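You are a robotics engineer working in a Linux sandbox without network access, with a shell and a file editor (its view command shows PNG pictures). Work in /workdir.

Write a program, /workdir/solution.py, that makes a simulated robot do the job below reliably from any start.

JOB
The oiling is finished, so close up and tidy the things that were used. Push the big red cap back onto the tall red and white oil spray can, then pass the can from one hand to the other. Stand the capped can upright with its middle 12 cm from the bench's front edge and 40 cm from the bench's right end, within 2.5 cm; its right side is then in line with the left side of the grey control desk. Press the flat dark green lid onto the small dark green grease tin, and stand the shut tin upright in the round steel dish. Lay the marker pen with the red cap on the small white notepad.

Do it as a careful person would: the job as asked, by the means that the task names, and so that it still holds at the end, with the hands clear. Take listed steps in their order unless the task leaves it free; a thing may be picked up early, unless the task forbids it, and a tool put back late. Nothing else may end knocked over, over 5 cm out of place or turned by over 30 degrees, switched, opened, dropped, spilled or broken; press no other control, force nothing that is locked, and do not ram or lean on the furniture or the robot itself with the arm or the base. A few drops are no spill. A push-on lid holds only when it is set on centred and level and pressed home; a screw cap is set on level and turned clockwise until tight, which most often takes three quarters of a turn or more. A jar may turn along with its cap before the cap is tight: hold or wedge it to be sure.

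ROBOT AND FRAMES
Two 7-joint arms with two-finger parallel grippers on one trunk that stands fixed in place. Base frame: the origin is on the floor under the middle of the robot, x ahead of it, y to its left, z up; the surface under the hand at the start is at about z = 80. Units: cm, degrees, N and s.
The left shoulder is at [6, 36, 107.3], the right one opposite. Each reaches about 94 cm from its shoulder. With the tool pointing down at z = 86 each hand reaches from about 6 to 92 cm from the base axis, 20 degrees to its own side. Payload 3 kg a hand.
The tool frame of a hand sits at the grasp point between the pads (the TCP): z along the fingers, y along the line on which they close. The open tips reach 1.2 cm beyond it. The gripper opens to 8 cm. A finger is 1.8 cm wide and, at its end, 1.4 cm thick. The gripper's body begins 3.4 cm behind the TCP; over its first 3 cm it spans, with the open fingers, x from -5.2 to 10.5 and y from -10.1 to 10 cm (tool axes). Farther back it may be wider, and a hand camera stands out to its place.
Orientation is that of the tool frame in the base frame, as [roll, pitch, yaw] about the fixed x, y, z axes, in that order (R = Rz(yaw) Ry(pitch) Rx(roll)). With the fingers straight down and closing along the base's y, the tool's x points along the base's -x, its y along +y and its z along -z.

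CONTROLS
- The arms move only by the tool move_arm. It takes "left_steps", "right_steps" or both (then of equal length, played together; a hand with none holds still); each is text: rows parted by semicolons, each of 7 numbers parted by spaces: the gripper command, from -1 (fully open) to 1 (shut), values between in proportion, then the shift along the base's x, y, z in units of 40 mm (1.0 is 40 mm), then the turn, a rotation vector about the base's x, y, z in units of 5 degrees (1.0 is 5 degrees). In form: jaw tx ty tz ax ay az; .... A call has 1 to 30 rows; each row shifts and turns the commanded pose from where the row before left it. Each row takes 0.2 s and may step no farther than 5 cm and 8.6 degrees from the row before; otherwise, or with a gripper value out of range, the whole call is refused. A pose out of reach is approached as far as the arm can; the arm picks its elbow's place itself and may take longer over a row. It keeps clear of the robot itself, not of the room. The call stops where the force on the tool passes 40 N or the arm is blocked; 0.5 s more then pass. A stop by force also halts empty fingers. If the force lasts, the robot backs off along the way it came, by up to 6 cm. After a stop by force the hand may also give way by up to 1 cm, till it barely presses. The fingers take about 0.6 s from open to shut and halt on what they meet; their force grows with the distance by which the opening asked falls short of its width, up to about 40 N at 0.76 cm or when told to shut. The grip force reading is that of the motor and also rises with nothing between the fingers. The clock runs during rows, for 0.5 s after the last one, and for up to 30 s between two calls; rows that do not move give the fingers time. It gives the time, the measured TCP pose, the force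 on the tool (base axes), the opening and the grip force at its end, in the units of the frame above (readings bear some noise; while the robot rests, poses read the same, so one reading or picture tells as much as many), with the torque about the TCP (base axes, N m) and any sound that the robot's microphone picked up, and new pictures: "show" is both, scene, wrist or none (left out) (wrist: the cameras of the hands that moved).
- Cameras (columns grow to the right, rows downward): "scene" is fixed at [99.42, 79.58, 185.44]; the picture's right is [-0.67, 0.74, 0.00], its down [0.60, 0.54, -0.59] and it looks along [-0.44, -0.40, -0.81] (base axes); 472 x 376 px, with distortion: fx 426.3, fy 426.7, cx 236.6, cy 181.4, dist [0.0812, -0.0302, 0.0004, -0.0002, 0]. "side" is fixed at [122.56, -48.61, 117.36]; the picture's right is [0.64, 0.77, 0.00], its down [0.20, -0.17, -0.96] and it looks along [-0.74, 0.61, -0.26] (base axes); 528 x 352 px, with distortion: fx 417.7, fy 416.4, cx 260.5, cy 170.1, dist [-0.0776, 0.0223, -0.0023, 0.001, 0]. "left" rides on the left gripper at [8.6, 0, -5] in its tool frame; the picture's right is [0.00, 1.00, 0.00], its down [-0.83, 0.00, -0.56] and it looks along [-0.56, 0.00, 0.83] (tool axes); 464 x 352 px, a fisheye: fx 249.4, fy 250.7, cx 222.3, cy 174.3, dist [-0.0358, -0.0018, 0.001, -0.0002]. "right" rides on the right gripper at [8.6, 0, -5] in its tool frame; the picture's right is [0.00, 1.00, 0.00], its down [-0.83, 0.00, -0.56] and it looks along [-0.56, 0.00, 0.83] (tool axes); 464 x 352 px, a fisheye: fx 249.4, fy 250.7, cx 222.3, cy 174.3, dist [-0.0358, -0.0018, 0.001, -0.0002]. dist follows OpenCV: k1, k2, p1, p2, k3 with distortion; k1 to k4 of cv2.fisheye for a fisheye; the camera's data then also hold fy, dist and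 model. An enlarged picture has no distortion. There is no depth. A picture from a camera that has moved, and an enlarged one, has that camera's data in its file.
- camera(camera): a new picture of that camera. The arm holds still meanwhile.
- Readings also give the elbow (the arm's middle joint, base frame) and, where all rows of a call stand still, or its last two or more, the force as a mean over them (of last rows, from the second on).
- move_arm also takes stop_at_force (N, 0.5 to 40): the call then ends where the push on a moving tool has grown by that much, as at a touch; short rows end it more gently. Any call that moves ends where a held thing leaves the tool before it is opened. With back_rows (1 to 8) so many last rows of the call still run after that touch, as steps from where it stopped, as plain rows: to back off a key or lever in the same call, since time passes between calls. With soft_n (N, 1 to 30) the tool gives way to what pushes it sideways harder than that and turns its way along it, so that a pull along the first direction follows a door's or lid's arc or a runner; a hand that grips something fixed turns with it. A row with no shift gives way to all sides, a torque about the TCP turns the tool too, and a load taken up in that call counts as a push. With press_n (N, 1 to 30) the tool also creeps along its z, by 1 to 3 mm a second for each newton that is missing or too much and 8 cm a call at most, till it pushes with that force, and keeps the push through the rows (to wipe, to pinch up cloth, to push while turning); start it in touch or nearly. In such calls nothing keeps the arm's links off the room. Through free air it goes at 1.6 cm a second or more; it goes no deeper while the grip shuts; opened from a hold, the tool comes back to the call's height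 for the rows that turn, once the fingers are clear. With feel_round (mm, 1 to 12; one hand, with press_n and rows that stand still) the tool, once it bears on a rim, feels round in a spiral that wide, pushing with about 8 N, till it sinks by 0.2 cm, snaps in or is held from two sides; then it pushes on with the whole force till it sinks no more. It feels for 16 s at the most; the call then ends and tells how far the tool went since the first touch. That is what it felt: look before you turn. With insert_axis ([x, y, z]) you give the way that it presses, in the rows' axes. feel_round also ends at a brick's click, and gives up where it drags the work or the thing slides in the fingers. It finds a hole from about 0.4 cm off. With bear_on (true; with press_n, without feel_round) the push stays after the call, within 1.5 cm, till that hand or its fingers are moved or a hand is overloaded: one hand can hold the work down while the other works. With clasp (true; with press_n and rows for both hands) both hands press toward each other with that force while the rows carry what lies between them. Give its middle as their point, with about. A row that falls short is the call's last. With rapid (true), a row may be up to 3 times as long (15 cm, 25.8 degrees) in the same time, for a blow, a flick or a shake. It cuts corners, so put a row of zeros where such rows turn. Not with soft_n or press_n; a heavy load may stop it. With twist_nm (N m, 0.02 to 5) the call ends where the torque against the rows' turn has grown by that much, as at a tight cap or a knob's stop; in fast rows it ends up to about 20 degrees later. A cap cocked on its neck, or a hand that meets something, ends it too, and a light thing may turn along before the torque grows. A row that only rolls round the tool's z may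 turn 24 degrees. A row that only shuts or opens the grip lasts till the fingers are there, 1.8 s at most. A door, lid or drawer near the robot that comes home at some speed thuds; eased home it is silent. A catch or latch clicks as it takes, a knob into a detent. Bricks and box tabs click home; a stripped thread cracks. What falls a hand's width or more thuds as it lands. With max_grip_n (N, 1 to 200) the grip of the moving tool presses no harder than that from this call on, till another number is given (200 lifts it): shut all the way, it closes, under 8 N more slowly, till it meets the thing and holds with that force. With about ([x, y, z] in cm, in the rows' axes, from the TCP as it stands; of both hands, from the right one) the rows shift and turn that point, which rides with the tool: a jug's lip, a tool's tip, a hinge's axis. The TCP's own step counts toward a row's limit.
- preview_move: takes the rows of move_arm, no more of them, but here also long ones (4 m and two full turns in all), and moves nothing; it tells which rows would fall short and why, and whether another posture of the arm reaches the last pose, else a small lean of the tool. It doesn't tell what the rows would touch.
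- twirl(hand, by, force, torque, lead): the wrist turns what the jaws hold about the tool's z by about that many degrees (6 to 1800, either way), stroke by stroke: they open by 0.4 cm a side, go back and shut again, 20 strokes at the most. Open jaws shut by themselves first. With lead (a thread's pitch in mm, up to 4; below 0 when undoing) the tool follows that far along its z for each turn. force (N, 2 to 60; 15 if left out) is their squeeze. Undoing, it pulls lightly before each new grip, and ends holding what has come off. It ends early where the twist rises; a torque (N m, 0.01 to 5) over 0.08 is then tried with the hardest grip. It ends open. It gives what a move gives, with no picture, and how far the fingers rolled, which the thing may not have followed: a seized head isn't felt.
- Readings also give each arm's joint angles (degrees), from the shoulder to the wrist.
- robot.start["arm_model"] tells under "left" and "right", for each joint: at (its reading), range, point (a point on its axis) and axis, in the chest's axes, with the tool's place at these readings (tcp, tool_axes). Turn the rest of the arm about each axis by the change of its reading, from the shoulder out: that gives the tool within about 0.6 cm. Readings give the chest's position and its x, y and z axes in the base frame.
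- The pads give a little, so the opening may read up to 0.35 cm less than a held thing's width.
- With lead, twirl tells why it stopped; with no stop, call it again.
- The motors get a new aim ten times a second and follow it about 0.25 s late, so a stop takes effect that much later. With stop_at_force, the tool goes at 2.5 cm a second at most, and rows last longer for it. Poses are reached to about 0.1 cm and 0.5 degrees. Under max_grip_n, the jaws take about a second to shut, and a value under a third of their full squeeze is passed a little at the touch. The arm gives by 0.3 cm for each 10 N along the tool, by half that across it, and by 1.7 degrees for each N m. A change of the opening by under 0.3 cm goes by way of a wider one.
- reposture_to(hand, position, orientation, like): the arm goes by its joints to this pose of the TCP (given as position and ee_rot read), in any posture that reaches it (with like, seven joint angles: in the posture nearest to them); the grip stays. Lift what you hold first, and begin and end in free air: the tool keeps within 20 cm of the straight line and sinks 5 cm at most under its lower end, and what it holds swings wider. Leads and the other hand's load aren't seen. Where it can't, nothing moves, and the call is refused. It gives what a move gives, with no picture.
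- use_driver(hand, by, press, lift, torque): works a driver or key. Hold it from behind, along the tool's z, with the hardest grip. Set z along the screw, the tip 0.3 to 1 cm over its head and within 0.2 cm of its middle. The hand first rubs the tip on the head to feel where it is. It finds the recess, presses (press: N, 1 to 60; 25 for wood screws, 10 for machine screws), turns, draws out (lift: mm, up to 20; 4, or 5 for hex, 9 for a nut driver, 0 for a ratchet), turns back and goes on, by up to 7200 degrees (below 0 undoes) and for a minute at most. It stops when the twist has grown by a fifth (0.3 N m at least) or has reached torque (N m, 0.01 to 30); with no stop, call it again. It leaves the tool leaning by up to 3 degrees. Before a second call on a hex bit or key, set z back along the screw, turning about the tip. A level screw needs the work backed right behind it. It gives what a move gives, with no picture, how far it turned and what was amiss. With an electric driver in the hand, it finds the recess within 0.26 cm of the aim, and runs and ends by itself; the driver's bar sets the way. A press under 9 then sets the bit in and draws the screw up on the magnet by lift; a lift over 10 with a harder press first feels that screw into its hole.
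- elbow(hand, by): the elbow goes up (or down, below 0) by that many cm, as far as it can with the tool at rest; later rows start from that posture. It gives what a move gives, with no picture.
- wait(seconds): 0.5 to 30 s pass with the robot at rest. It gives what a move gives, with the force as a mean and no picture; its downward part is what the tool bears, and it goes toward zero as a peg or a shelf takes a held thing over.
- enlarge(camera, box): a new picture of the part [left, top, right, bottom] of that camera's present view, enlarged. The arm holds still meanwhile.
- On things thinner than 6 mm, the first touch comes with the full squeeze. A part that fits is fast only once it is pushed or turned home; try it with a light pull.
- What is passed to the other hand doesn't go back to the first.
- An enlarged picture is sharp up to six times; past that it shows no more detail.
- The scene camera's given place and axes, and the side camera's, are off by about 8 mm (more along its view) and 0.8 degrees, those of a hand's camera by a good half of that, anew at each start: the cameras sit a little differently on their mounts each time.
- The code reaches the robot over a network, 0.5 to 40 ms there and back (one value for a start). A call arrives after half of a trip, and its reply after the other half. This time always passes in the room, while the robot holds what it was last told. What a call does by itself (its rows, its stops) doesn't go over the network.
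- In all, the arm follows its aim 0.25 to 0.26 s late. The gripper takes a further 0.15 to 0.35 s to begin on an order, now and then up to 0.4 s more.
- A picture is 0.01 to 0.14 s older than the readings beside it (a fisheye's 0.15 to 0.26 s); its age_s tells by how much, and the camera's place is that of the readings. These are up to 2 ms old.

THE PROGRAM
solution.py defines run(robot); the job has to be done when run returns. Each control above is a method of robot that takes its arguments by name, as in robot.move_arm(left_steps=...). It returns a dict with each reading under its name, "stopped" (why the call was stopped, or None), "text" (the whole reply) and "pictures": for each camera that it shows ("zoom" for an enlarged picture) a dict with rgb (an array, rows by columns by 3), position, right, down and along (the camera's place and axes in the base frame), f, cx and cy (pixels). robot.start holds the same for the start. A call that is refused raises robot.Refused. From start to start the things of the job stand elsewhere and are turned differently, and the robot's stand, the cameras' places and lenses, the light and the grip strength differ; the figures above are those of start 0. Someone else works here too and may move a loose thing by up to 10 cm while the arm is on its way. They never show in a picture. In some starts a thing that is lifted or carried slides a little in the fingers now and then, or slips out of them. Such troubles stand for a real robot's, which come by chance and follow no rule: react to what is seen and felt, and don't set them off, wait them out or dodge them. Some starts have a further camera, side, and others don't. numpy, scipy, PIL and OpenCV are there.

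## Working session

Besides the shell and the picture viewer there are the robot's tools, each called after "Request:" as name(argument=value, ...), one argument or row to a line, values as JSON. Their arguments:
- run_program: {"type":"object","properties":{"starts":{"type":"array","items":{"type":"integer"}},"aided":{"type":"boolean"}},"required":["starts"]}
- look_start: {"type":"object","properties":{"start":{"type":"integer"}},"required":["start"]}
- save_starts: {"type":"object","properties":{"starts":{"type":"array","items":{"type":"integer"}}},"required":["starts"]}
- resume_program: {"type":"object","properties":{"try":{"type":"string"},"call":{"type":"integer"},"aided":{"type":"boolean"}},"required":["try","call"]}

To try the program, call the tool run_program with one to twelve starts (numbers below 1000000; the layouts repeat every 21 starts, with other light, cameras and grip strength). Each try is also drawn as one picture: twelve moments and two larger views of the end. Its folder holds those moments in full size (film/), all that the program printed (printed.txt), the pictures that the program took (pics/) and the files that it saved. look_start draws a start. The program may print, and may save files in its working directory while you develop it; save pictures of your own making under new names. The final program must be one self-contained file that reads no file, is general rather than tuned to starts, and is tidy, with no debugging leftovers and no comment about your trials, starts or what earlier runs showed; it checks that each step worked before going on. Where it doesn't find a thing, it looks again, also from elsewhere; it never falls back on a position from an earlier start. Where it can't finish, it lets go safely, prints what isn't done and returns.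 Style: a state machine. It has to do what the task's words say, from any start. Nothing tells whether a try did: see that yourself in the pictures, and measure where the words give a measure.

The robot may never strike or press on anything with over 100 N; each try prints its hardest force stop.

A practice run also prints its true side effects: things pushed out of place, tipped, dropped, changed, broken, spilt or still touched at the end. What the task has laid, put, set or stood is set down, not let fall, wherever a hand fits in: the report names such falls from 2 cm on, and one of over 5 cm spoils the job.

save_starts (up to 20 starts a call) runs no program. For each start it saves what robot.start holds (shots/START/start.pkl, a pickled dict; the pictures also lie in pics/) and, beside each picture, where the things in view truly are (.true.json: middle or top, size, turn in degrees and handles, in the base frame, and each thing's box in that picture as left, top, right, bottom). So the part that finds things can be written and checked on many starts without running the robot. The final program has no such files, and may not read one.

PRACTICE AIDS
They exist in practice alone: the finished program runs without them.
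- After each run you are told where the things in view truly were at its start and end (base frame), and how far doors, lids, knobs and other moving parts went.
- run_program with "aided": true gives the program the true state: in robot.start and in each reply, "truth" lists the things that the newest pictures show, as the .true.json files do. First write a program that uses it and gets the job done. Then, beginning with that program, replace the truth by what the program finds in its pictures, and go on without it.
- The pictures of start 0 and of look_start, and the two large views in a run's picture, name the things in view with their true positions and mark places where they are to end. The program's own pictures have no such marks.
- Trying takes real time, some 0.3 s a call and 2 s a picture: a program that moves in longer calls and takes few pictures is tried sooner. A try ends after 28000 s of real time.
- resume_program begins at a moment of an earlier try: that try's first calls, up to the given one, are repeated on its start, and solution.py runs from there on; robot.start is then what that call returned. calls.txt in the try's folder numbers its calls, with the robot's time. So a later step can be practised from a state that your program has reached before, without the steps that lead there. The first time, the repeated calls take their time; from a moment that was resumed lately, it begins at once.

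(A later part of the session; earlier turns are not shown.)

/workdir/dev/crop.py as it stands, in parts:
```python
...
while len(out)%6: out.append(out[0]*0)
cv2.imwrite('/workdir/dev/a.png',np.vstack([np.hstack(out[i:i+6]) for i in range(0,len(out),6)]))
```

View /workdir/runs/045_start120/film.png

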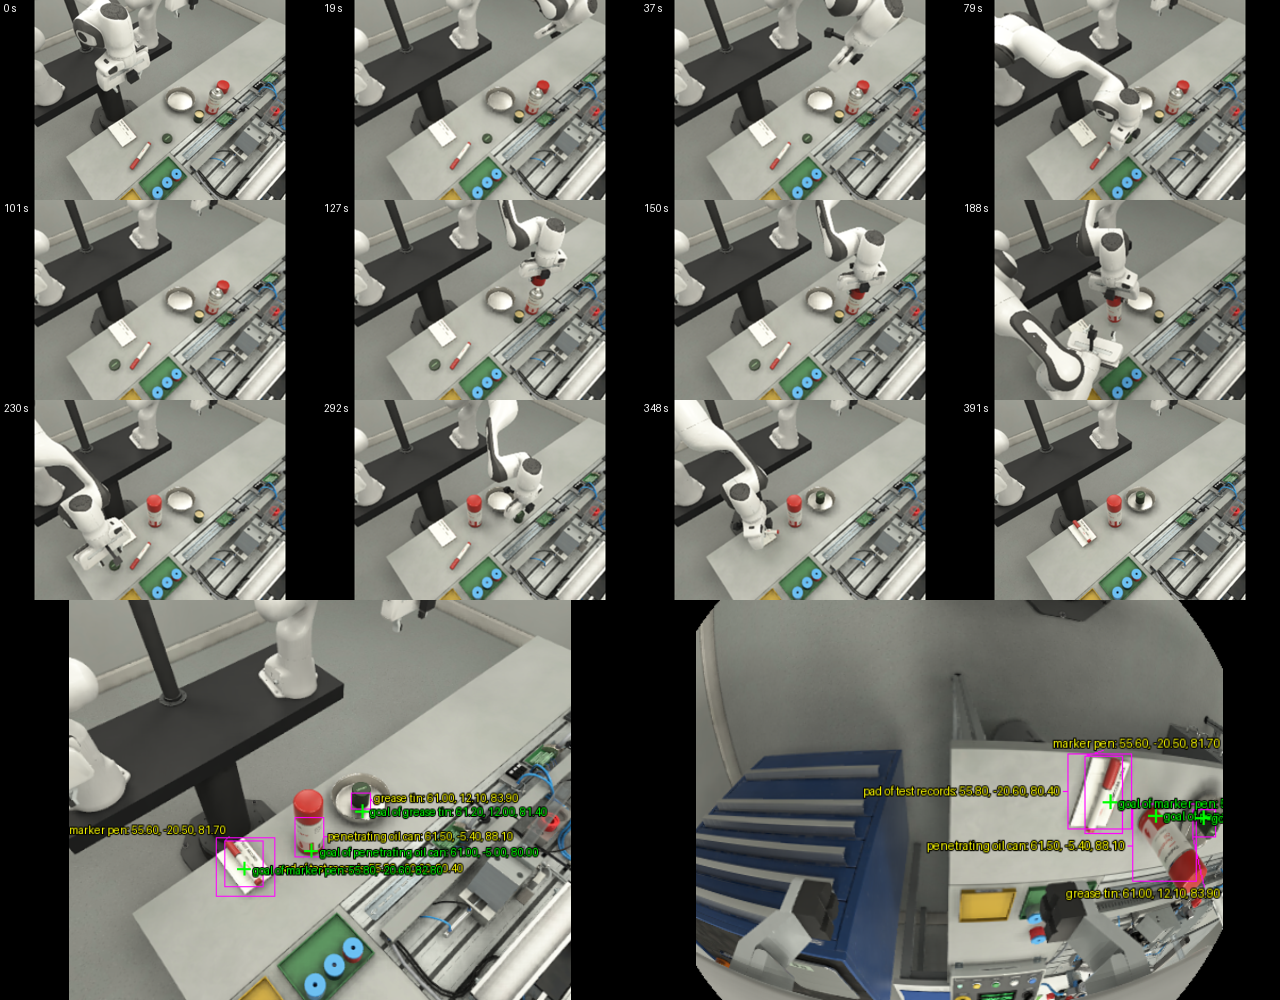

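```bash
cd /workdir && cat > dev/ends.py <<'E'
import sys,glob,cv2,numpy as np
out=[]
for r in sorted(glob.glob('/workdir/runs/%s_start*'%sys.argv[1])):
    im=cv2.imread(sorted(glob.glob(r+'/film/*.png'))[-1]); h,w=im.shape[:2]
    c=im[int(.33*h):int(.83*h),int(.22*w):int(.75*w)]
    c=cv2.resize(c,(400,300),interpolation=cv2.INTER_CUBIC); cv2.putText(c,r.split('start')[-1],(5,20),0,.7,(0,255,255),2); out.append(c)
while len(out)%4: out.append(out[0]*0)
cv2.imwrite('/workdir/dev/a.png',np.vstack([np.hstack(out[i:i+4]) for i in range(0,len(out),4)]))
E
python3 dev/ends.py 045; head -c 1500 runs/045_start125/calls.txt; ls runs/045_start125/pics | head -80
```

```text
1 2.1 s move_arm
2 2.9 s move_arm
3 2.9 s enlarge
4 5.4 s move_arm
5 6.2 s elbow
6 8.4 s move_arm
7 9.1 s move_arm
8 9.1 s enlarge
9 12.8 s move_arm
10 13.6 s elbow
11 16.0 s move_arm
12 16.7 s move_arm
13 16.8 s enlarge
14 20.9 s move_arm
15 21.7 s elbow
16 24.3 s move_arm
17 25.0 s move_arm
18 25.0 s enlarge
19 27.6 s move_arm
20 28.3 s move_arm
21 28.4 s enlarge
22 32.0 s move_arm
23 33.0 s elbow
24 36.0 s move_arm
25 36.7 s move_arm
26 36.7 s enlarge
27 39.0 s move_arm
28 39.7 s move_arm
29 39.7 s enlarge
30 49.8 s move_arm
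31 50.5 s move_arm
32 55.4 s move_arm
33 56.1 s move_arm
34 56.1 s enlarge
35 57.0 s move_arm
36 58.9 s move_arm
37 59.6 s move_arm
38 59.7 s enlarge
39 60.5 s move_arm
40 63.8 s move_arm
41 65.5 s move_arm
42 72.0 s move_arm
43 75.1 s move_arm
44 75.8 s move_arm
45 75.8 s enlarge
46 76.9 s move_arm
47 77.8 s move_arm
48 78.6 s move_arm
49 79.3 s move_arm
50 80.0 s move_arm
51 80.7 s move_arm
52 81.5 s move_arm
53 82.2 s move_arm
54 82.9 s move_arm
55 83.6 s move_arm
56 84.3 s move_arm
57 85.1 s move_arm
58 85.8 s move_arm
59 86.5 s move_arm
60 87.2 s move_arm
61 88.0 s move_arm
62 88.7 s move_arm
63 89.4 s move_arm
64 90.2 s move_arm
65 92.3 s move_arm
66 94.4 s move_arm
67 96.4 s move_arm
68 98.0 s move_arm
69 98.7 s move_arm
70 99.4 s move_arm
71 99.4 s enlarge
72 101.0 s move_arm
73 101.7 s move_arm
74 101.7 s enlarge
75 102.5 s move_arm
76 104.5 s move_arm
77 105.2 s move_arm
78 105.2 s enlarge
79 108.7 s move_arm
80 110.3 s move_arm
81 120.0 s mo000_left.json
000_left.png
000_right.json
000_right.png
000_scene.json
000_scene.png
000_side.json
000_side.png
003_zoom.json
003_zoom.png
009_zoom.json
009_zoom.png
015_zoom.json
015_zoom.png
021_zoom.json
021_zoom.png
025_zoom.json
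025_zoom.png
031_zoom.json
031_zoom.png
035_zoom.json
035_zoom.png
042_zoom.json
042_zoom.png
046_zoom.json
046_zoom.png
055_zoom.json
055_zoom.png
085_zoom.json
085_zoom.png
089_zoom.json
089_zoom.png
094_zoom.json
094_zoom.png
120_zoom.json
120_zoom.png
129_zoom.json
129_zoom.png
134_zoom.json
134_zoom.png
142_zoom.json
142_zoom.png
154_zoom.json
154_zoom.png
160_zoom.json
160_zoom.png
163_zoom.json
163_zoom.png
169_zoom.json
169_zoom.png
172_zoom.json
172_zoom.png
179_zoom.json
179_zoom.png
183_zoom.json
183_zoom.png
192_zoom.json
192_zoom.png
195_zoom.json
195_zoom.png
214_zoom.json
214_zoom.png
217_zoom.json
217_zoom.png
226_zoom.json
226_zoom.png
229_zoom.json
229_zoom.png
253_zoom.json
253_zoom.png
258_zoom.json
258_zoom.png
262_zoom.json
262_zoom.png
268_zoom.json
268_zoom.png
275_zoom.json
275_zoom.png
283_zoom.json
283_zoom.png
```

View /workdir/dev/a.png

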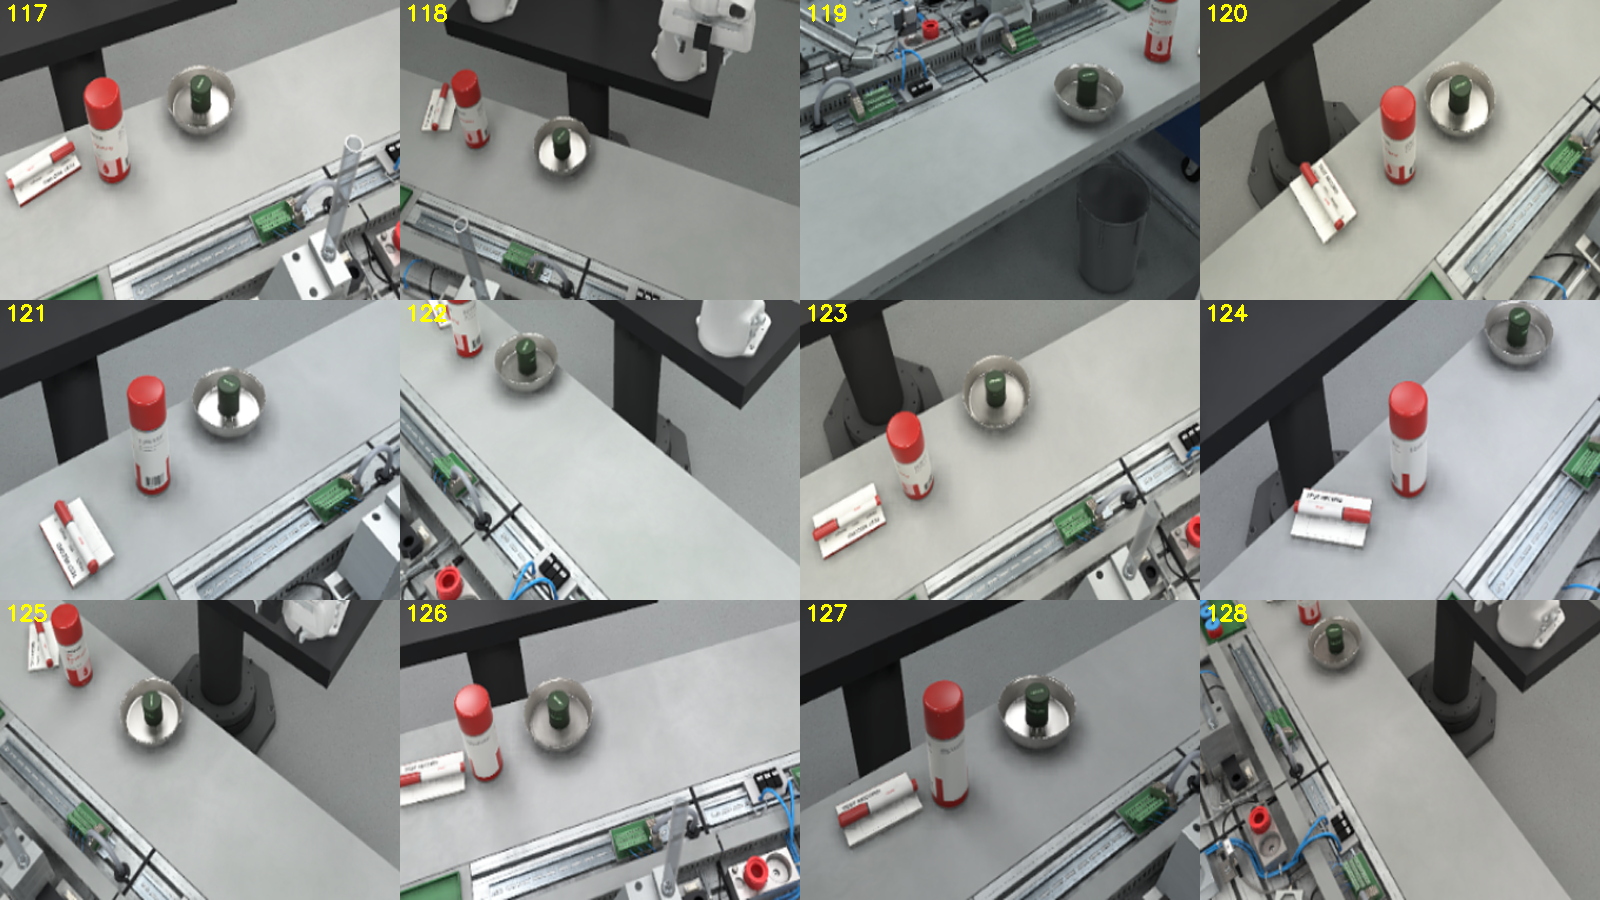

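```bash
cd /workdir && python3 - <<'E'
import glob,cv2,numpy as np
top=[cv2.resize(cv2.imread(sorted(glob.glob(f'runs/045_start{s}/film/*.png'))[-1]),(500,400)) for s in (119,122,128)]
low=[cv2.resize(cv2.imread(f'runs/045_start125/pics/{n}_zoom.png'),(300,300)) for n in (154,160,163,169,172)]
cv2.imwrite('dev/a.png',np.vstack([np.hstack(top),np.hstack(low)]))
E
```

```text
(no output)
```

View /workdir/dev/a.png

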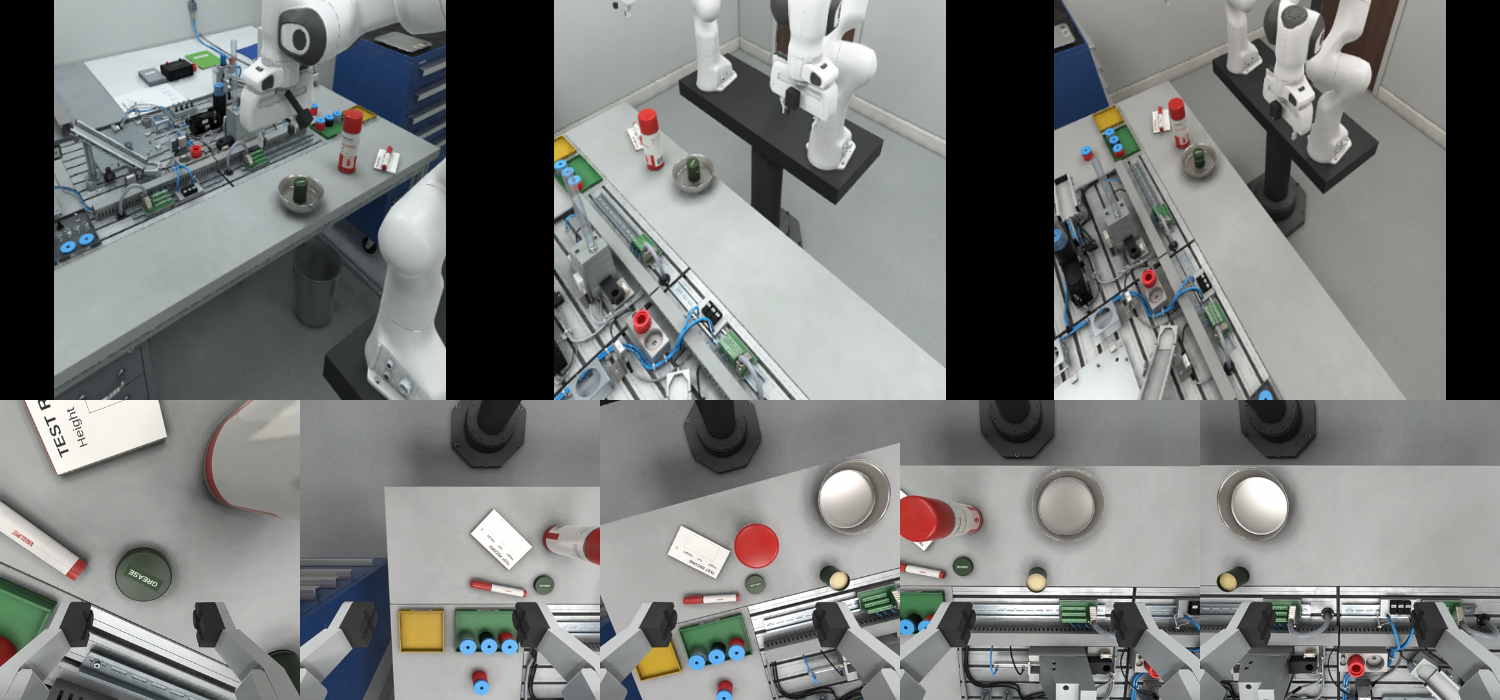

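Request:
run_program(
  starts=[129,130,131,132,133,134,135,136,137],
)

```text
start 129: the program ran to its end; ended at 317 s after 200 calls; force stops 0; side effects: none; picture: runs/046_start129/film.png
truly, at the start (base frame, cm): penetrating oil can middle [67.3, 18.7, 88.1], turned -61.0 degrees; front of the bench top [58.2, 30.0, 80.0], turned -90.0 degrees; grease tin middle [70.8, 0.7, 82.5], turned -21.0 degrees; parts dish top [51.0, 18.0, 81.4], turned 102.0 degrees; marker pen middle [67.4, -22.6, 80.9], turned -101.0 degrees; pad of test records middle [50.7, -24.7, 80.4], turned 28.0 degrees; lid middle [65.0, 30.0, 82.3], turned -90.0 degrees; steel parts dish middle [51.0, 18.0, 82.1], turned 102.0 degrees; end cap middle [81.5, -25.6, 82.9], turned -50.0 degrees; end cap middle [81.7, -20.6, 82.9], turned -90.0 degrees; end cap middle [81.7, -30.6, 82.9], turned -10.0 degrees; grease tin lid middle [67.0, -12.0, 80.5], turned -90.0 degrees; finished cylinder middle [81.5, -25.6, 81.5], turned -50.0 degrees; finished cylinder middle [81.7, -20.6, 81.5], turned -90.0 degrees; tray of finished cylinders middle [79.2, -25.5, 80.6], turned -90.0 degrees; finished cylinder middle [81.7, -30.6, 81.5], turned -10.0 degrees
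truly, at the end (base frame, cm): penetrating oil can middle [55.6, -9.6, 88.1], turned -120.0 degrees; front of the bench top [58.2, 30.0, 80.0], turned -90.0 degrees; grease tin middle [50.6, 18.0, 83.9], turned -36.0 degrees; parts dish top [51.0, 18.0, 81.4], turned 102.0 degrees; marker pen middle [50.4, -24.7, 81.7], turned -151.0 degrees; pad of test records middle [50.7, -24.7, 80.4], turned 28.0 degrees; grease tin lid middle [50.6, 18.0, 86.2], turned -60.0 degrees; steel parts dish middle [51.0, 18.0, 82.1], turned 102.0 degrees; lid middle [55.6, -9.6, 95.3], turned -134.0 degrees
truly, parts that move: spring feeder slide slides from 0 (shut) to 66 (open) mm: 0 at the start, 0 to 0 on the way, 0 at the end; upper coils slides from 0 (shut) to 8 (open) mm: 0 at the start, 0 to 0 on the way, 0 at the end
The job is done.

start 130: the program ran to its end; ended at 392 s after 245 calls; force stops 0; side effects: none; picture: runs/046_start130/film.png
truly, at the start (base frame, cm): penetrating oil can middle [66.2, 18.0, 88.1], turned -90.0 degrees; front of the bench top [58.2, 30.0, 80.0], turned -90.0 degrees; grease tin middle [69.1, -5.2, 82.5], turned -87.0 degrees; parts dish top [51.1, 3.0, 81.4], turned -92.0 degrees; marker pen middle [68.0, -26.0, 80.9], turned -90.0 degrees; pad of test records middle [58.4, -22.6, 80.4], turned 161.0 degrees; grease tin lid middle [67.0, -12.0, 80.5], turned -90.0 degrees; steel parts dish middle [51.1, 3.0, 82.1], turned -92.0 degrees; end cap middle [81.7, -20.7, 82.9], turned -90.0 degrees; end cap middle [81.5, -25.6, 82.9], turned -50.0 degrees; lid middle [65.0, 30.0, 82.3], turned -90.0 degrees; tray of finished cylinders middle [79.2, -25.5, 80.6], turned -90.0 degrees; finished cylinder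 middle [81.7, -20.7, 81.5], turned -90.0 degrees; end cap middle [81.7, -30.7, 82.9], turned -10.0 degrees; finished cylinder middle [81.5, -25.6, 81.5], turned -50.0 degrees; finished cylinder middle [81.7, -30.7, 81.5], turned -10.0 degrees
truly, at the end (base frame, cm): penetrating oil can middle [55.9, -10.0, 88.1], turned -150.0 degrees; front of the bench top [58.2, 30.0, 80.0], turned -90.0 degrees; grease tin middle [51.0, 3.2, 83.9], turned -117.0 degrees; parts dish top [51.1, 3.0, 81.4], turned -92.0 degrees; marker pen middle [58.6, -22.5, 81.7], turned 146.0 degrees; pad of test records middle [58.5, -22.6, 80.4], turned 161.0 degrees; lid middle [55.9, -10.0, 95.3], turned -135.0 degrees
truly, parts that move: upper coils slides from 0 (shut) to 8 (open) mm: 0 at the start, 0 to 0 on the way, 0 at the end; spring feeder slide slides from 0 (shut) to 66 (open) mm: 0 at the start, 0 to 0 on the way, 0 at the end
lay_pen: the pen slipped out of the right hand
The job is done.

start 131: the program ran to its end; ended at 377 s after 246 calls; force stops 0; side effects: none; picture: runs/046_start131/film.png
truly, at the start (base frame, cm): penetrating oil can middle [72.3, 24.4, 88.1], turned 39.0 degrees; front of the bench top [63.2, 35.0, 80.0], turned -90.0 degrees; grease tin middle [75.8, 2.5, 82.5], turned -51.0 degrees; parts dish top [56.2, 11.7, 81.4], turned -10.0 degrees; marker pen middle [68.8, -20.5, 80.9], turned -96.0 degrees; pad of test records middle [56.1, -18.0, 80.4], turned -8.0 degrees; lid middle [70.0, 35.0, 82.3], turned -90.0 degrees; steel parts dish middle [56.2, 11.7, 82.1], turned -10.0 degrees; grease tin lid middle [72.0, -7.0, 80.5], turned -90.0 degrees
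truly, at the end (base frame, cm): penetrating oil can middle [60.9, -4.8, 88.1], turned -31.0 degrees; front of the bench top [63.2, 35.0, 80.0], turned -90.0 degrees; grease tin middle [56.4, 11.7, 83.9], turned -66.0 degrees; parts dish top [56.2, 11.7, 81.4], turned -10.0 degrees; marker pen middle [56.2, -18.3, 81.7], turned 23.0 degrees; pad of test records middle [56.1, -18.0, 80.4], turned -8.0 degrees; grease tin lid middle [56.4, 11.7, 86.2], turned 15.0 degrees
truly, parts that move: spring feeder slide slides from 0 (shut) to 66 (open) mm: 0 at the start, 0 to 0 on the way, 0 at the end; upper coils slides from 0 (shut) to 8 (open) mm: 0 at the start, 0 to 0 on the way, 0 at the end
The job is done.

start 132: the program ran to its end; ended at 320 s after 202 calls; force stops 0; side effects: none; picture: runs/046_start132/film.png
truly, at the start (base frame, cm): penetrating oil can middle [68.6, 27.3, 88.1], turned -82.0 degrees; front of the bench top [58.2, 40.0, 80.0], turned -90.0 degrees; grease tin middle [64.5, 11.9, 82.5], turned -69.0 degrees; parts dish top [52.3, 25.5, 81.4], turned 91.0 degrees; marker pen middle [68.0, -16.0, 80.9], turned -90.0 degrees; pad of test records middle [51.5, -11.5, 80.4], turned -155.0 degrees; steel parts dish middle [52.3, 25.5, 82.1], turned 91.0 degrees; lid middle [65.0, 40.0, 82.3], turned -90.0 degrees; grease tin lid middle [67.0, -2.0, 80.5], turned -90.0 degrees; end cap middle [81.5, -15.6, 82.9], turned -50.0 degrees
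truly, at the end (base frame, cm): penetrating oil can middle [56.3, 0.3, 88.1], turned -142.0 degrees; front of the bench top [58.2, 40.0, 80.0], turned -90.0 degrees; grease tin middle [51.9, 25.2, 83.9], turned -84.0 degrees; parts dish top [52.3, 25.5, 81.4], turned 91.0 degrees; marker pen middle [51.5, -11.6, 81.7], turned 25.0 degrees; pad of test records middle [51.5, -11.5, 80.4], turned -155.0 degrees; grease tin lid middle [51.9, 25.2, 86.2], turned -119.0 degrees; steel parts dish middle [52.3, 25.5, 82.1], turned 91.0 degrees
truly, parts that move: upper coils slides from 0 (shut) to 8 (open) mm: 0 at the start, 0 to 0 on the way, 0 at the end; spring feeder slide slides from 0 (shut) to 66 (open) mm: 0 at the start, 0 to 0 on the way, 0 at the end
The job is done.

start 133: the program ran to its end; ended at 339 s after 207 calls; force stops 0; side effects: none; picture: runs/046_start133/film.png
truly, at the start (base frame, cm): penetrating oil can middle [76.0, 20.3, 88.1], turned -167.0 degrees; front of the bench top [63.2, 35.0, 80.0], turned -90.0 degrees; grease tin middle [75.8, 3.9, 82.5], turned -118.0 degrees; parts dish top [59.1, 14.4, 81.4], turned 123.0 degrees; marker pen middle [73.5, -20.4, 80.9], turned 80.0 degrees; pad of test records middle [56.1, -20.3, 80.4], turned 30.0 degrees; steel parts dish middle [59.1, 14.4, 82.1], turned 123.0 degrees; grease tin lid middle [72.0, -7.0, 80.5], turned -90.0 degrees; lid middle [70.0, 35.0, 82.3], turned -90.0 degrees; tray of finished cylinders middle [84.2, -20.5, 80.6], turned -90.0 degrees; end cap middle [86.5, -20.6, 82.9], turned -50.0 degrees; end cap middle [86.7, -25.7, 82.9], turned -10.0 degrees; end cap middle [86.7, -15.7, 82.9], turned -90.0 degrees; finished cylinder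 middle [86.5, -20.6, 81.5], turned -50.0 degrees
truly, at the end (base frame, cm): penetrating oil can middle [61.0, -4.6, 88.1], turned 133.0 degrees; front of the bench top [63.2, 35.0, 80.0], turned -90.0 degrees; grease tin middle [58.8, 14.5, 83.9], turned -133.0 degrees; parts dish top [59.1, 14.4, 81.4], turned 123.0 degrees; marker pen middle [55.9, -20.5, 81.6], turned 30.0 degrees; pad of test records middle [56.2, -20.3, 80.4], turned 30.0 degrees; grease tin lid middle [58.8, 14.5, 86.2], turned 15.0 degrees
truly, parts that move: spring feeder slide slides from 0 (shut) to 66 (open) mm: 0 at the start, 0 to 0 on the way, 0 at the end; upper coils slides from 0 (shut) to 8 (open) mm: 0 at the start, 0 to 0 on the way, 0 at the end
The job is done.

start 134: the program ran to its end; ended at 326 s after 219 calls; force stops 0; side effects: none; picture: runs/046_start134/film.png
truly, at the start (base frame, cm): penetrating oil can middle [70.3, 19.4, 88.1], turned -54.0 degrees; front of the bench top [58.2, 35.0, 80.0], turned -90.0 degrees; grease tin middle [68.8, 2.7, 82.5], turned -113.0 degrees; parts dish top [52.4, 14.9, 81.4], turned 108.0 degrees; marker pen middle [64.8, -19.0, 80.9], turned 155.0 degrees; pad of test records middle [49.4, -19.8, 80.4], turned -170.0 degrees; lid middle [65.0, 35.0, 82.3], turned -90.0 degrees; steel parts dish middle [52.4, 14.9, 82.1], turned 108.0 degrees; grease tin lid middle [67.0, -7.0, 80.5], turned -90.0 degrees
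truly, at the end (base frame, cm): penetrating oil can middle [55.5, -5.0, 88.1], turned -124.0 degrees; front of the bench top [58.2, 35.0, 80.0], turned -90.0 degrees; grease tin middle [52.2, 14.9, 83.9], turned -113.0 degrees; parts dish top [52.4, 14.9, 81.4], turned 108.0 degrees; marker pen middle [49.7, -19.8, 81.7], turned 10.0 degrees; pad of test records middle [49.4, -19.8, 80.4], turned -170.0 degrees; grease tin lid middle [52.2, 14.9, 86.2], turned -60.0 degrees; steel parts dish middle [52.4, 14.9, 82.1], turned 108.0 degrees
truly, parts that move: spring feeder slide slides from 0 (shut) to 66 (open) mm: 0 at the start, 0 to 0 on the way, 0 at the end; upper coils slides from 0 (shut) to 8 (open) mm: 0 at the start, 0 to 0 on the way, 0 at the end
The job is done.

start 135: the program ran to its end; ended at 953 s after 535 calls; force stops 0; side effects: lubricant tipped; picture: runs/046_start135/film.png
truly, at the start (base frame, cm): penetrating oil can middle [74.6, 23.2, 88.1], turned -75.0 degrees; front of the bench top [63.2, 35.0, 80.0], turned -90.0 degrees; grease tin middle [75.9, 4.6, 82.5], turned -75.0 degrees; parts dish top [56.5, 19.1, 81.4], turned 89.0 degrees; marker pen middle [51.6, -17.1, 80.9], turned 105.0 degrees; pad of test records middle [64.9, -19.4, 80.4], turned 33.0 degrees; steel parts dish middle [56.5, 19.1, 82.1], turned 89.0 degrees; grease tin lid middle [72.0, -7.0, 80.5], turned -90.0 degrees; end cap middle [86.5, -20.6, 82.9], turned -50.0 degrees; end cap middle [86.7, -25.7, 82.9], turned -10.0 degrees; lid middle [70.0, 35.0, 82.3], turned -90.0 degrees; end cap middle [86.7, -15.7, 82.9], turned -90.0 degrees; tray of finished cylinders middle [84.2, -20.5, 80.6], turned -90.0 degrees; finished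 cylinder middle [86.5, -20.6, 81.5], turned -50.0 degrees; finished cylinder middle [86.7, -25.7, 81.5], turned -10.0 degrees; finished cylinder middle [86.7, -15.7, 81.5], turned -90.0 degrees
truly, at the end (base frame, cm): penetrating oil can middle [71.6, 11.5, 85.2], turned 65.0 degrees; front of the bench top [63.2, 35.0, 80.0], turned -90.0 degrees; grease tin middle [75.3, 3.0, 82.5], turned -79.0 degrees; parts dish top [56.5, 19.1, 81.4], turned 89.0 degrees; marker pen middle [51.6, -17.1, 80.9], turned 105.0 degrees; pad of test records middle [64.9, -19.4, 80.4], turned 33.0 degrees; lid middle [65.3, 14.5, 86.9], turned 61.0 degrees; steel parts dish middle [56.5, 19.1, 82.1], turned 89.0 degrees; grease tin lid middle [72.0, -7.0, 80.5], turned -90.0 degrees; spring feeder slide middle [97.0, 22.5, 82.6], slid to 0.0 (shut 0.0, open 6.6); red disc part middle [96.1, 39.5, 83.9], turned -90.0 degrees; end cap middle [86.7, -15.7, 82.9], turned -90.0 degrees; finished cylinder middle [86.7, -15.7, 81.5], turned -90.0 degrees; end cap middle [86.5, -20.6, 82.9], turned -50.0 degrees; tray of finished cylinders middle [84.2, -20.5, 80.6], turned -90.0 degrees; end cap middle [115.0, 17.6, 93.6], turned -90.0 degrees
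truly, parts that move: spring feeder slide slides from 0 (shut) to 66 (open) mm: 0 at the start, 0 to 0 on the way, 0 at the end; cap pusher slides from 0 (shut) to 83 (open) mm: 0 at the start, 0 to 0 on the way, 0 at the end; upper coils slides from 0 (shut) to 8 (open) mm: 0 at the start, 0 to 0 on the way, 0 at the end
pass_can: the can slipped out of the left hand
turn_over: the can is not seen where it was
turn_over: the can does not keep still
turn_over: the can is not seen where it was
turn_over: the can is not seen where it was
turn_over: the can is not seen where it was
turn_over: the can is not seen where it was
turn_over: the can is not seen where it was
turn_over: no hand gets at the can
turn_over: the can is not seen where it was
turn_over: the can does not keep still
turn_over: the can is not seen where it was
turn_over: no hand gets at the can
turn_over: the can is not seen where it was
Not done: pass the can to the other hand; stand the can in its place; press the lid onto the tin; stand the tin in the dish; lay the pen on the notepad

start 136: the program ran to its end; ended at 411 s after 239 calls; force stops 0; side effects: none; picture: runs/046_start136/film.png
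truly, at the start (base frame, cm): penetrating oil can middle [69.6, 29.5, 88.1], turned 10.0 degrees; front of the bench top [63.2, 40.0, 80.0], turned -90.0 degrees; grease tin middle [71.9, 4.4, 82.5], turned -101.0 degrees; parts dish top [61.2, 17.0, 81.4], turned -90.0 degrees; marker pen middle [72.7, -13.0, 80.9], turned -59.0 degrees; pad of test records middle [58.6, -16.5, 80.4], turned 46.0 degrees; lid middle [70.0, 40.0, 82.3], turned -90.0 degrees; steel parts dish middle [61.2, 17.0, 82.1], turned -90.0 degrees; grease tin lid middle [72.0, -2.0, 80.5], turned -90.0 degrees; end cap middle [86.5, -15.6, 82.9], turned -50.0 degrees; end cap middle [86.7, -20.7, 82.9], turned -10.0 degrees; tray of finished cylinders middle [84.2, -15.5, 80.6], turned -90.0 degrees; end cap middle [86.7, -10.7, 82.9], turned -90.0 degrees; finished cylinder middle [86.5, -15.6, 81.5], turned -50.0 degrees; finished cylinder middle [86.7, -20.7, 81.5], turned -10.0 degrees
truly, at the end (base frame, cm): penetrating oil can middle [61.0, 0.3, 88.1], turned -50.0 degrees; front of the bench top [63.2, 40.0, 80.0], turned -90.0 degrees; grease tin middle [61.0, 16.9, 83.9], turned -160.0 degrees; parts dish top [61.2, 17.0, 81.4], turned -90.0 degrees; marker pen middle [59.0, -16.4, 81.7], turned 46.0 degrees; pad of test records middle [58.6, -16.5, 80.4], turned 46.0 degrees; grease tin lid middle [61.0, 16.9, 86.2], turned -75.0 degrees
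truly, parts that move: spring feeder slide slides from 0 (shut) to 66 (open) mm: 0 at the start, 0 to 0 on the way, 0 at the end; upper coils slides from 0 (shut) to 8 (open) mm: 0 at the start, 0 to 0 on the way, 0 at the end
The job is done.

start 137: the program ran to its end; ended at 520 s after 270 calls; force stops 0; side effects: none; picture: runs/046_start137/film.png
truly, at the start (base frame, cm): penetrating oil can middle [76.2, 23.0, 88.1], turned -90.0 degrees; front of the bench top [68.2, 35.0, 80.0], turned -90.0 degrees; grease tin middle [81.7, 1.8, 82.5], turned -152.0 degrees; parts dish top [66.2, 12.0, 81.4], turned -90.0 degrees; marker pen middle [74.3, -20.3, 80.9], turned 97.0 degrees; pad of test records middle [59.9, -21.5, 80.4], turned -138.0 degrees; steel parts dish middle [66.2, 12.0, 82.1], turned -90.0 degrees; grease tin lid middle [77.0, -7.0, 80.5], turned -90.0 degrees; lid middle [75.0, 35.0, 82.3], turned -90.0 degrees
truly, at the end (base frame, cm): penetrating oil can middle [66.2, -4.7, 88.1], turned -150.0 degrees; front of the bench top [68.2, 35.0, 80.0], turned -90.0 degrees; grease tin middle [65.9, 11.9, 83.9], turned 178.0 degrees; parts dish top [66.2, 12.0, 81.4], turned -90.0 degrees; marker pen middle [60.1, -21.4, 81.7], turned 42.0 degrees; pad of test records middle [59.9, -21.5, 80.4], turned -138.0 degrees
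truly, parts that move: upper coils slides from 0 (shut) to 8 (open) mm: 0 at the start, 0 to 0 on the way, 0 at the end; spring feeder slide slides from 0 (shut) to 66 (open) mm: 0 at the start, 0 to 0 on the way, 0 at the end
stow_tin: the dish is not seen where it was
The job is done.
```

View /workdir/runs/045_start125/pics/142_zoom.png

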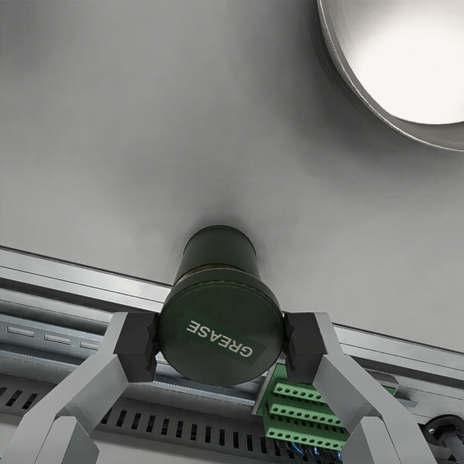

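View /workdir/runs/046_start135/film.png

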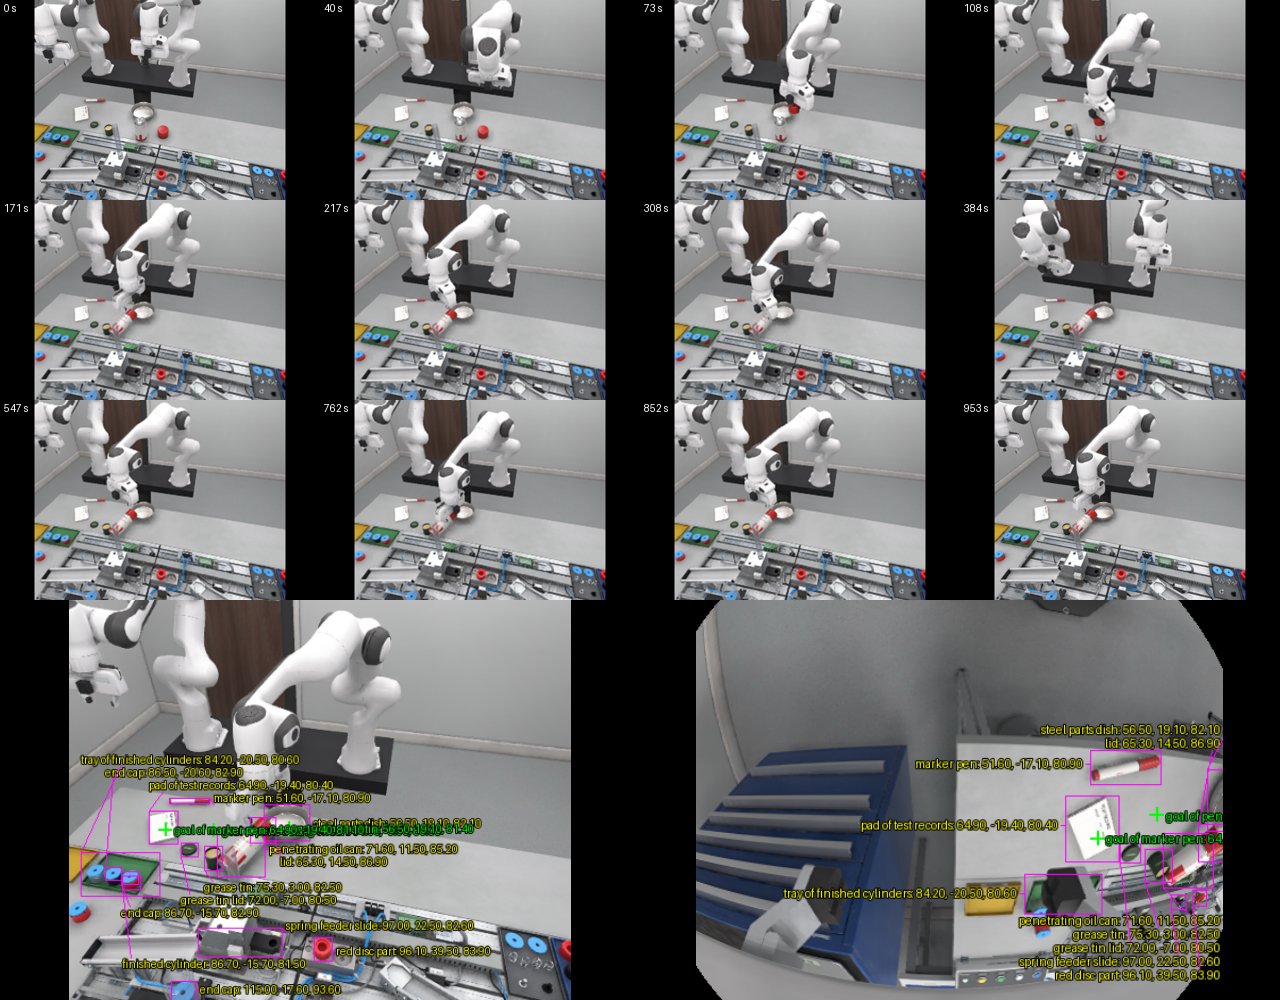

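```bash
cd /workdir && sed -n '70,135p' runs/046_start135/calls.txt | tr '\n' ';'; ls runs/046_start135/pics/*.png | xargs -n1 basename | tr '\n' ' ' | cut -c1-700
```

```text
70 98.8 s enlarge;71 100.4 s move_arm;72 101.1 s move_arm;73 101.1 s enlarge;74 102.0 s move_arm;75 103.9 s move_arm;76 104.7 s move_arm;77 104.7 s enlarge;78 108.1 s move_arm;79 109.8 s move_arm;80 118.6 s move_arm;81 119.3 s move_arm;82 120.9 s move_arm;83 122.7 s move_arm;84 123.4 s move_arm;85 127.4 s move_arm;86 128.2 s elbow;87 130.7 s move_arm;88 131.4 s move_arm;89 131.4 s enlarge;90 133.7 s move_arm;91 134.4 s move_arm;92 134.4 s enlarge;93 138.0 s move_arm;94 138.8 s elbow;95 142.2 s move_arm;96 143.0 s move_arm;97 143.0 s enlarge;98 145.2 s move_arm;99 146.0 s move_arm;100 146.0 s enlarge;101 157.7 s move_arm;102 158.4 s move_arm;103 162.4 s move_arm;104 163.1 s move_arm;105 163.1 s enlarge;106 165.1 s move_arm;107 165.8 s move_arm;108 165.8 s enlarge;109 170.6 s move_arm;110 171.3 s move_arm;111 175.2 s move_arm;112 176.0 s move_arm;113 176.0 s enlarge;114 177.1 s move_arm;115 177.8 s move_arm;116 179.6 s move_arm;117 180.3 s move_arm;118 183.7 s move_arm;119 184.5 s elbow;120 186.9 s move_arm;121 187.6 s move_arm;122 187.6 s enlarge;123 189.9 s move_arm;124 190.6 s move_arm;125 190.7 s enlarge;126 194.1 s move_arm;127 195.2 s elbow;128 198.7 s move_arm;129 199.5 s move_arm;130 199.5 s enlarge;131 201.9 s move_arm;132 202.7 s move_arm;133 202.7 s enlarge;134 216.5 s move_arm;135 217.2 s move_arm;000_left.png 000_right.png 000_scene.png 000_side.png 003_zoom.png 009_zoom.png 016_zoom.png 022_zoom.png 025_zoom.png 031_zoom.png 035_zoom.png 042_zoom.png 046_zoom.png 054_zoom.png 084_zoom.png 088_zoom.png 092_zoom.png 107_zoom.png 111_zoom.png 117_zoom.png 120_zoom.png 126_zoom.png 129_zoom.png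 135_zoom.png 145_zoom.png 149_zoom.png 154_zoom.png 158_zoom.png 164_zoom.png 167_zoom.png 173_zoom.png 177_zoom.png 183_zoom.png 189_zoom.png 199_zoom.png 202_zoom.png 207_zoom.png 211_zoom.png 217_zoom.png 226_zoom.png 229_zoom.png 235_zoom.png 238_zoom.png 244_zoom.png 249_zoom.png 255_zoom.png 264_zoom.png 268_zoom.png 273_zoom.png 276_zoom.png 282_zoom.png 291_zoom.png 295_zoom.png 300_zoom.
```

```bash
cd /workdir && for f in $(grep -l "slipped" runs/0{1[3-9],[2-4]?}_*/printed.txt); do grep -h -A3 "can slipped" $f | tr '\n' '|' | cut -c1-200 | sed "s#^#$(dirname $f | cut -d/ -f2) #"; grep -q "can slipped" $f && echo; done; echo; cat runs/0{1[3-9],[2-4]?}_*/printed.txt | grep slipped | sort | uniq -c; ls -d runs/0{1[3-9],[2-4]?}_* | wc -l; python3 - <<'E'
import cv2,numpy as np
ims=[cv2.imread(f'runs/046_start135/pics/{n}_zoom.png') for n in ('092','111','117','126','129','135')]
cv2.imwrite('dev/a.png',np.vstack([np.hstack(ims[:3]),np.hstack(ims[3:])]))
E
```

```text
016_start8 pass_can: the can slipped out of the left hand|   at call 83|shut_tin: the tin is not seen where it was|   at call 177|

021_start44 pass_can: the can slipped out of the left hand|   at call 120|The job is done.|

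024_start4 pass_can: the can slipped out of the left hand|   at call 163|   off 180 can [-5.1 23.7] [71.4, -5.9, 83.3] 90|   off 195 can [-5.1 23.7] [71.4, -5.9, 83.3] 90|

024_start5 pass_can: the can slipped out of the left hand|   at call 135|   off 151 can [-7.8 14.4] [80.5, 9.8, 85.1] 77|   off 165 can [-7.8 14.4] [80.5, 9.8, 85.1] 77|

024_start6 pass_can: the can slipped out of the left hand|   at call 138|   off 188 pad [-6.2 -0.8] [57.8, -10.5, 80.4] 0|   off 197 pad [-6.2 -0.8] [57.8, -10.5, 80.4] 0|

024_start9 pass_can: the can slipped out of the left hand|   at call 166|   off 186 can [-0.8 -1.4] [75.3, 24.7, 88.1] 0|   inject tin call 275 at [57.96, 18.24, 91.99] h 7.1|

025_start11 pass_can: the can slipped out of the left hand|   at call 122|   off 226 pen [-6.3  6.1] [80.3, -26.3, 80.9] 0|lay_pen: the pen is not seen where it was|

026_start1 pass_can: the can slipped out of the left hand|   at call 122|draw_back: row 1 steps farther than a row can; nothing moved|survey: row 1 steps farther than a row can; nothing moved|

026_start10 pass_can: the can slipped out of the left hand|   at call 201|draw_back: row 1 steps farther than a row can; nothing moved|survey: row 1 steps farther than a row can; nothing moved|

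026_start11 pass_can: the can slipped out of the left hand|   at call 190|draw_back: row 1 steps farther than a row can; nothing moved|survey: row 1 steps farther than a row can; nothing moved|

026_start4 pass_can: the can slipped out of the left hand|   at call 198|draw_back: row 1 steps farther than a row can; nothing moved|survey: row 1 steps farther than a row can; nothing moved|

026_start6 pass_can: the can slipped out of the left hand|   at call 129|draw_back: row 1 steps farther than a row can; nothing moved|survey: row 1 steps farther than a row can; nothing moved|

026_start9 pass_can: the can slipped out of the left hand|   at call 168|draw_back: row 1 steps farther than a row can; nothing moved|survey: row 1 steps farther than a row can; nothing moved|

027_start10 pass_can: the can slipped out of the left hand|   at call 140|   inject tin call 229 at [72.12, 3.93, 95.43] h 10.6|stow_tin: the tin slipped out of the right hand|

027_start11 pass_can: the can slipped out of the left hand|   at call 160|   off 178 can [-9.   9.3] [85.4, 13.7, 85.1] 77|   off 194 can [-9.   9.3] [85.4, 13.7, 85.1] 77|

027_start4 pass_can: the can slipped out of the left hand|   at call 144|   off 162 can [ 0.4 -1. ] [66.3, 8.7, 88.1] 0|   inject tin call 234 at [65.29, 10.93, 87.11] h 2.3|

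027_start6 pass_can: the can slipped out of the left hand|   at call 124|   inject tin call 246 at [71.88, 3.99, 94.23] h 9.4|stow_tin: the tin slipped out of the left hand|

027_start9 pass_can: the can slipped out of the left hand|   at call 166|   inject tin call 261 at [65.43, 12.61, 92.05] h 7.3|stow_tin: the tin slipped out of the left hand|

029_start2 pass_can: the can slipped out of the left hand|   at call 93|stow_tin: the tin slipped out of the left hand|   at call 190|

029_start7 pass_can: the can slipped out of the left hand|   at call 109|The job is done.|

031_start115 pass_can: the can slipped out of the left hand|The job is done.|

034_start0 pass_can: the can slipped out of the left hand|   at call 79|stow_tin: the tin slipped out of the left hand|   at call 189|

039_start11 pass_can: the can slipped out of the left hand|   at call 164|stow_tin: the tin slipped out of the right hand|   at call 271|

046_start135 pass_can: the can slipped out of the left hand|turn_over: the can is not seen where it was|turn_over: the can does not keep still|turn_over: the can is not seen where it was|


     40 cap_can: the cap slipped out of the left hand
     11 lay_pen: the pen slipped out of the right hand
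     10 make_room: the lid slipped out of the left hand
      9 make_room: the lid slipped out of the right hand
      3 make_room: the pen slipped out of the right hand
      4 make_room: the tin slipped out of the left hand
     24 pass_can: the can slipped out of the left hand
      2 shut_tin: the lid slipped out of the left hand
      3 shut_tin: the lid slipped out of the right hand
      9 stow_tin: the tin slipped out of the left hand
      4 stow_tin: the tin slipped out of the right hand
      1 turn_over: the lid slipped out of the right hand
      2 turn_over: the tin slipped out of the left hand
193
```

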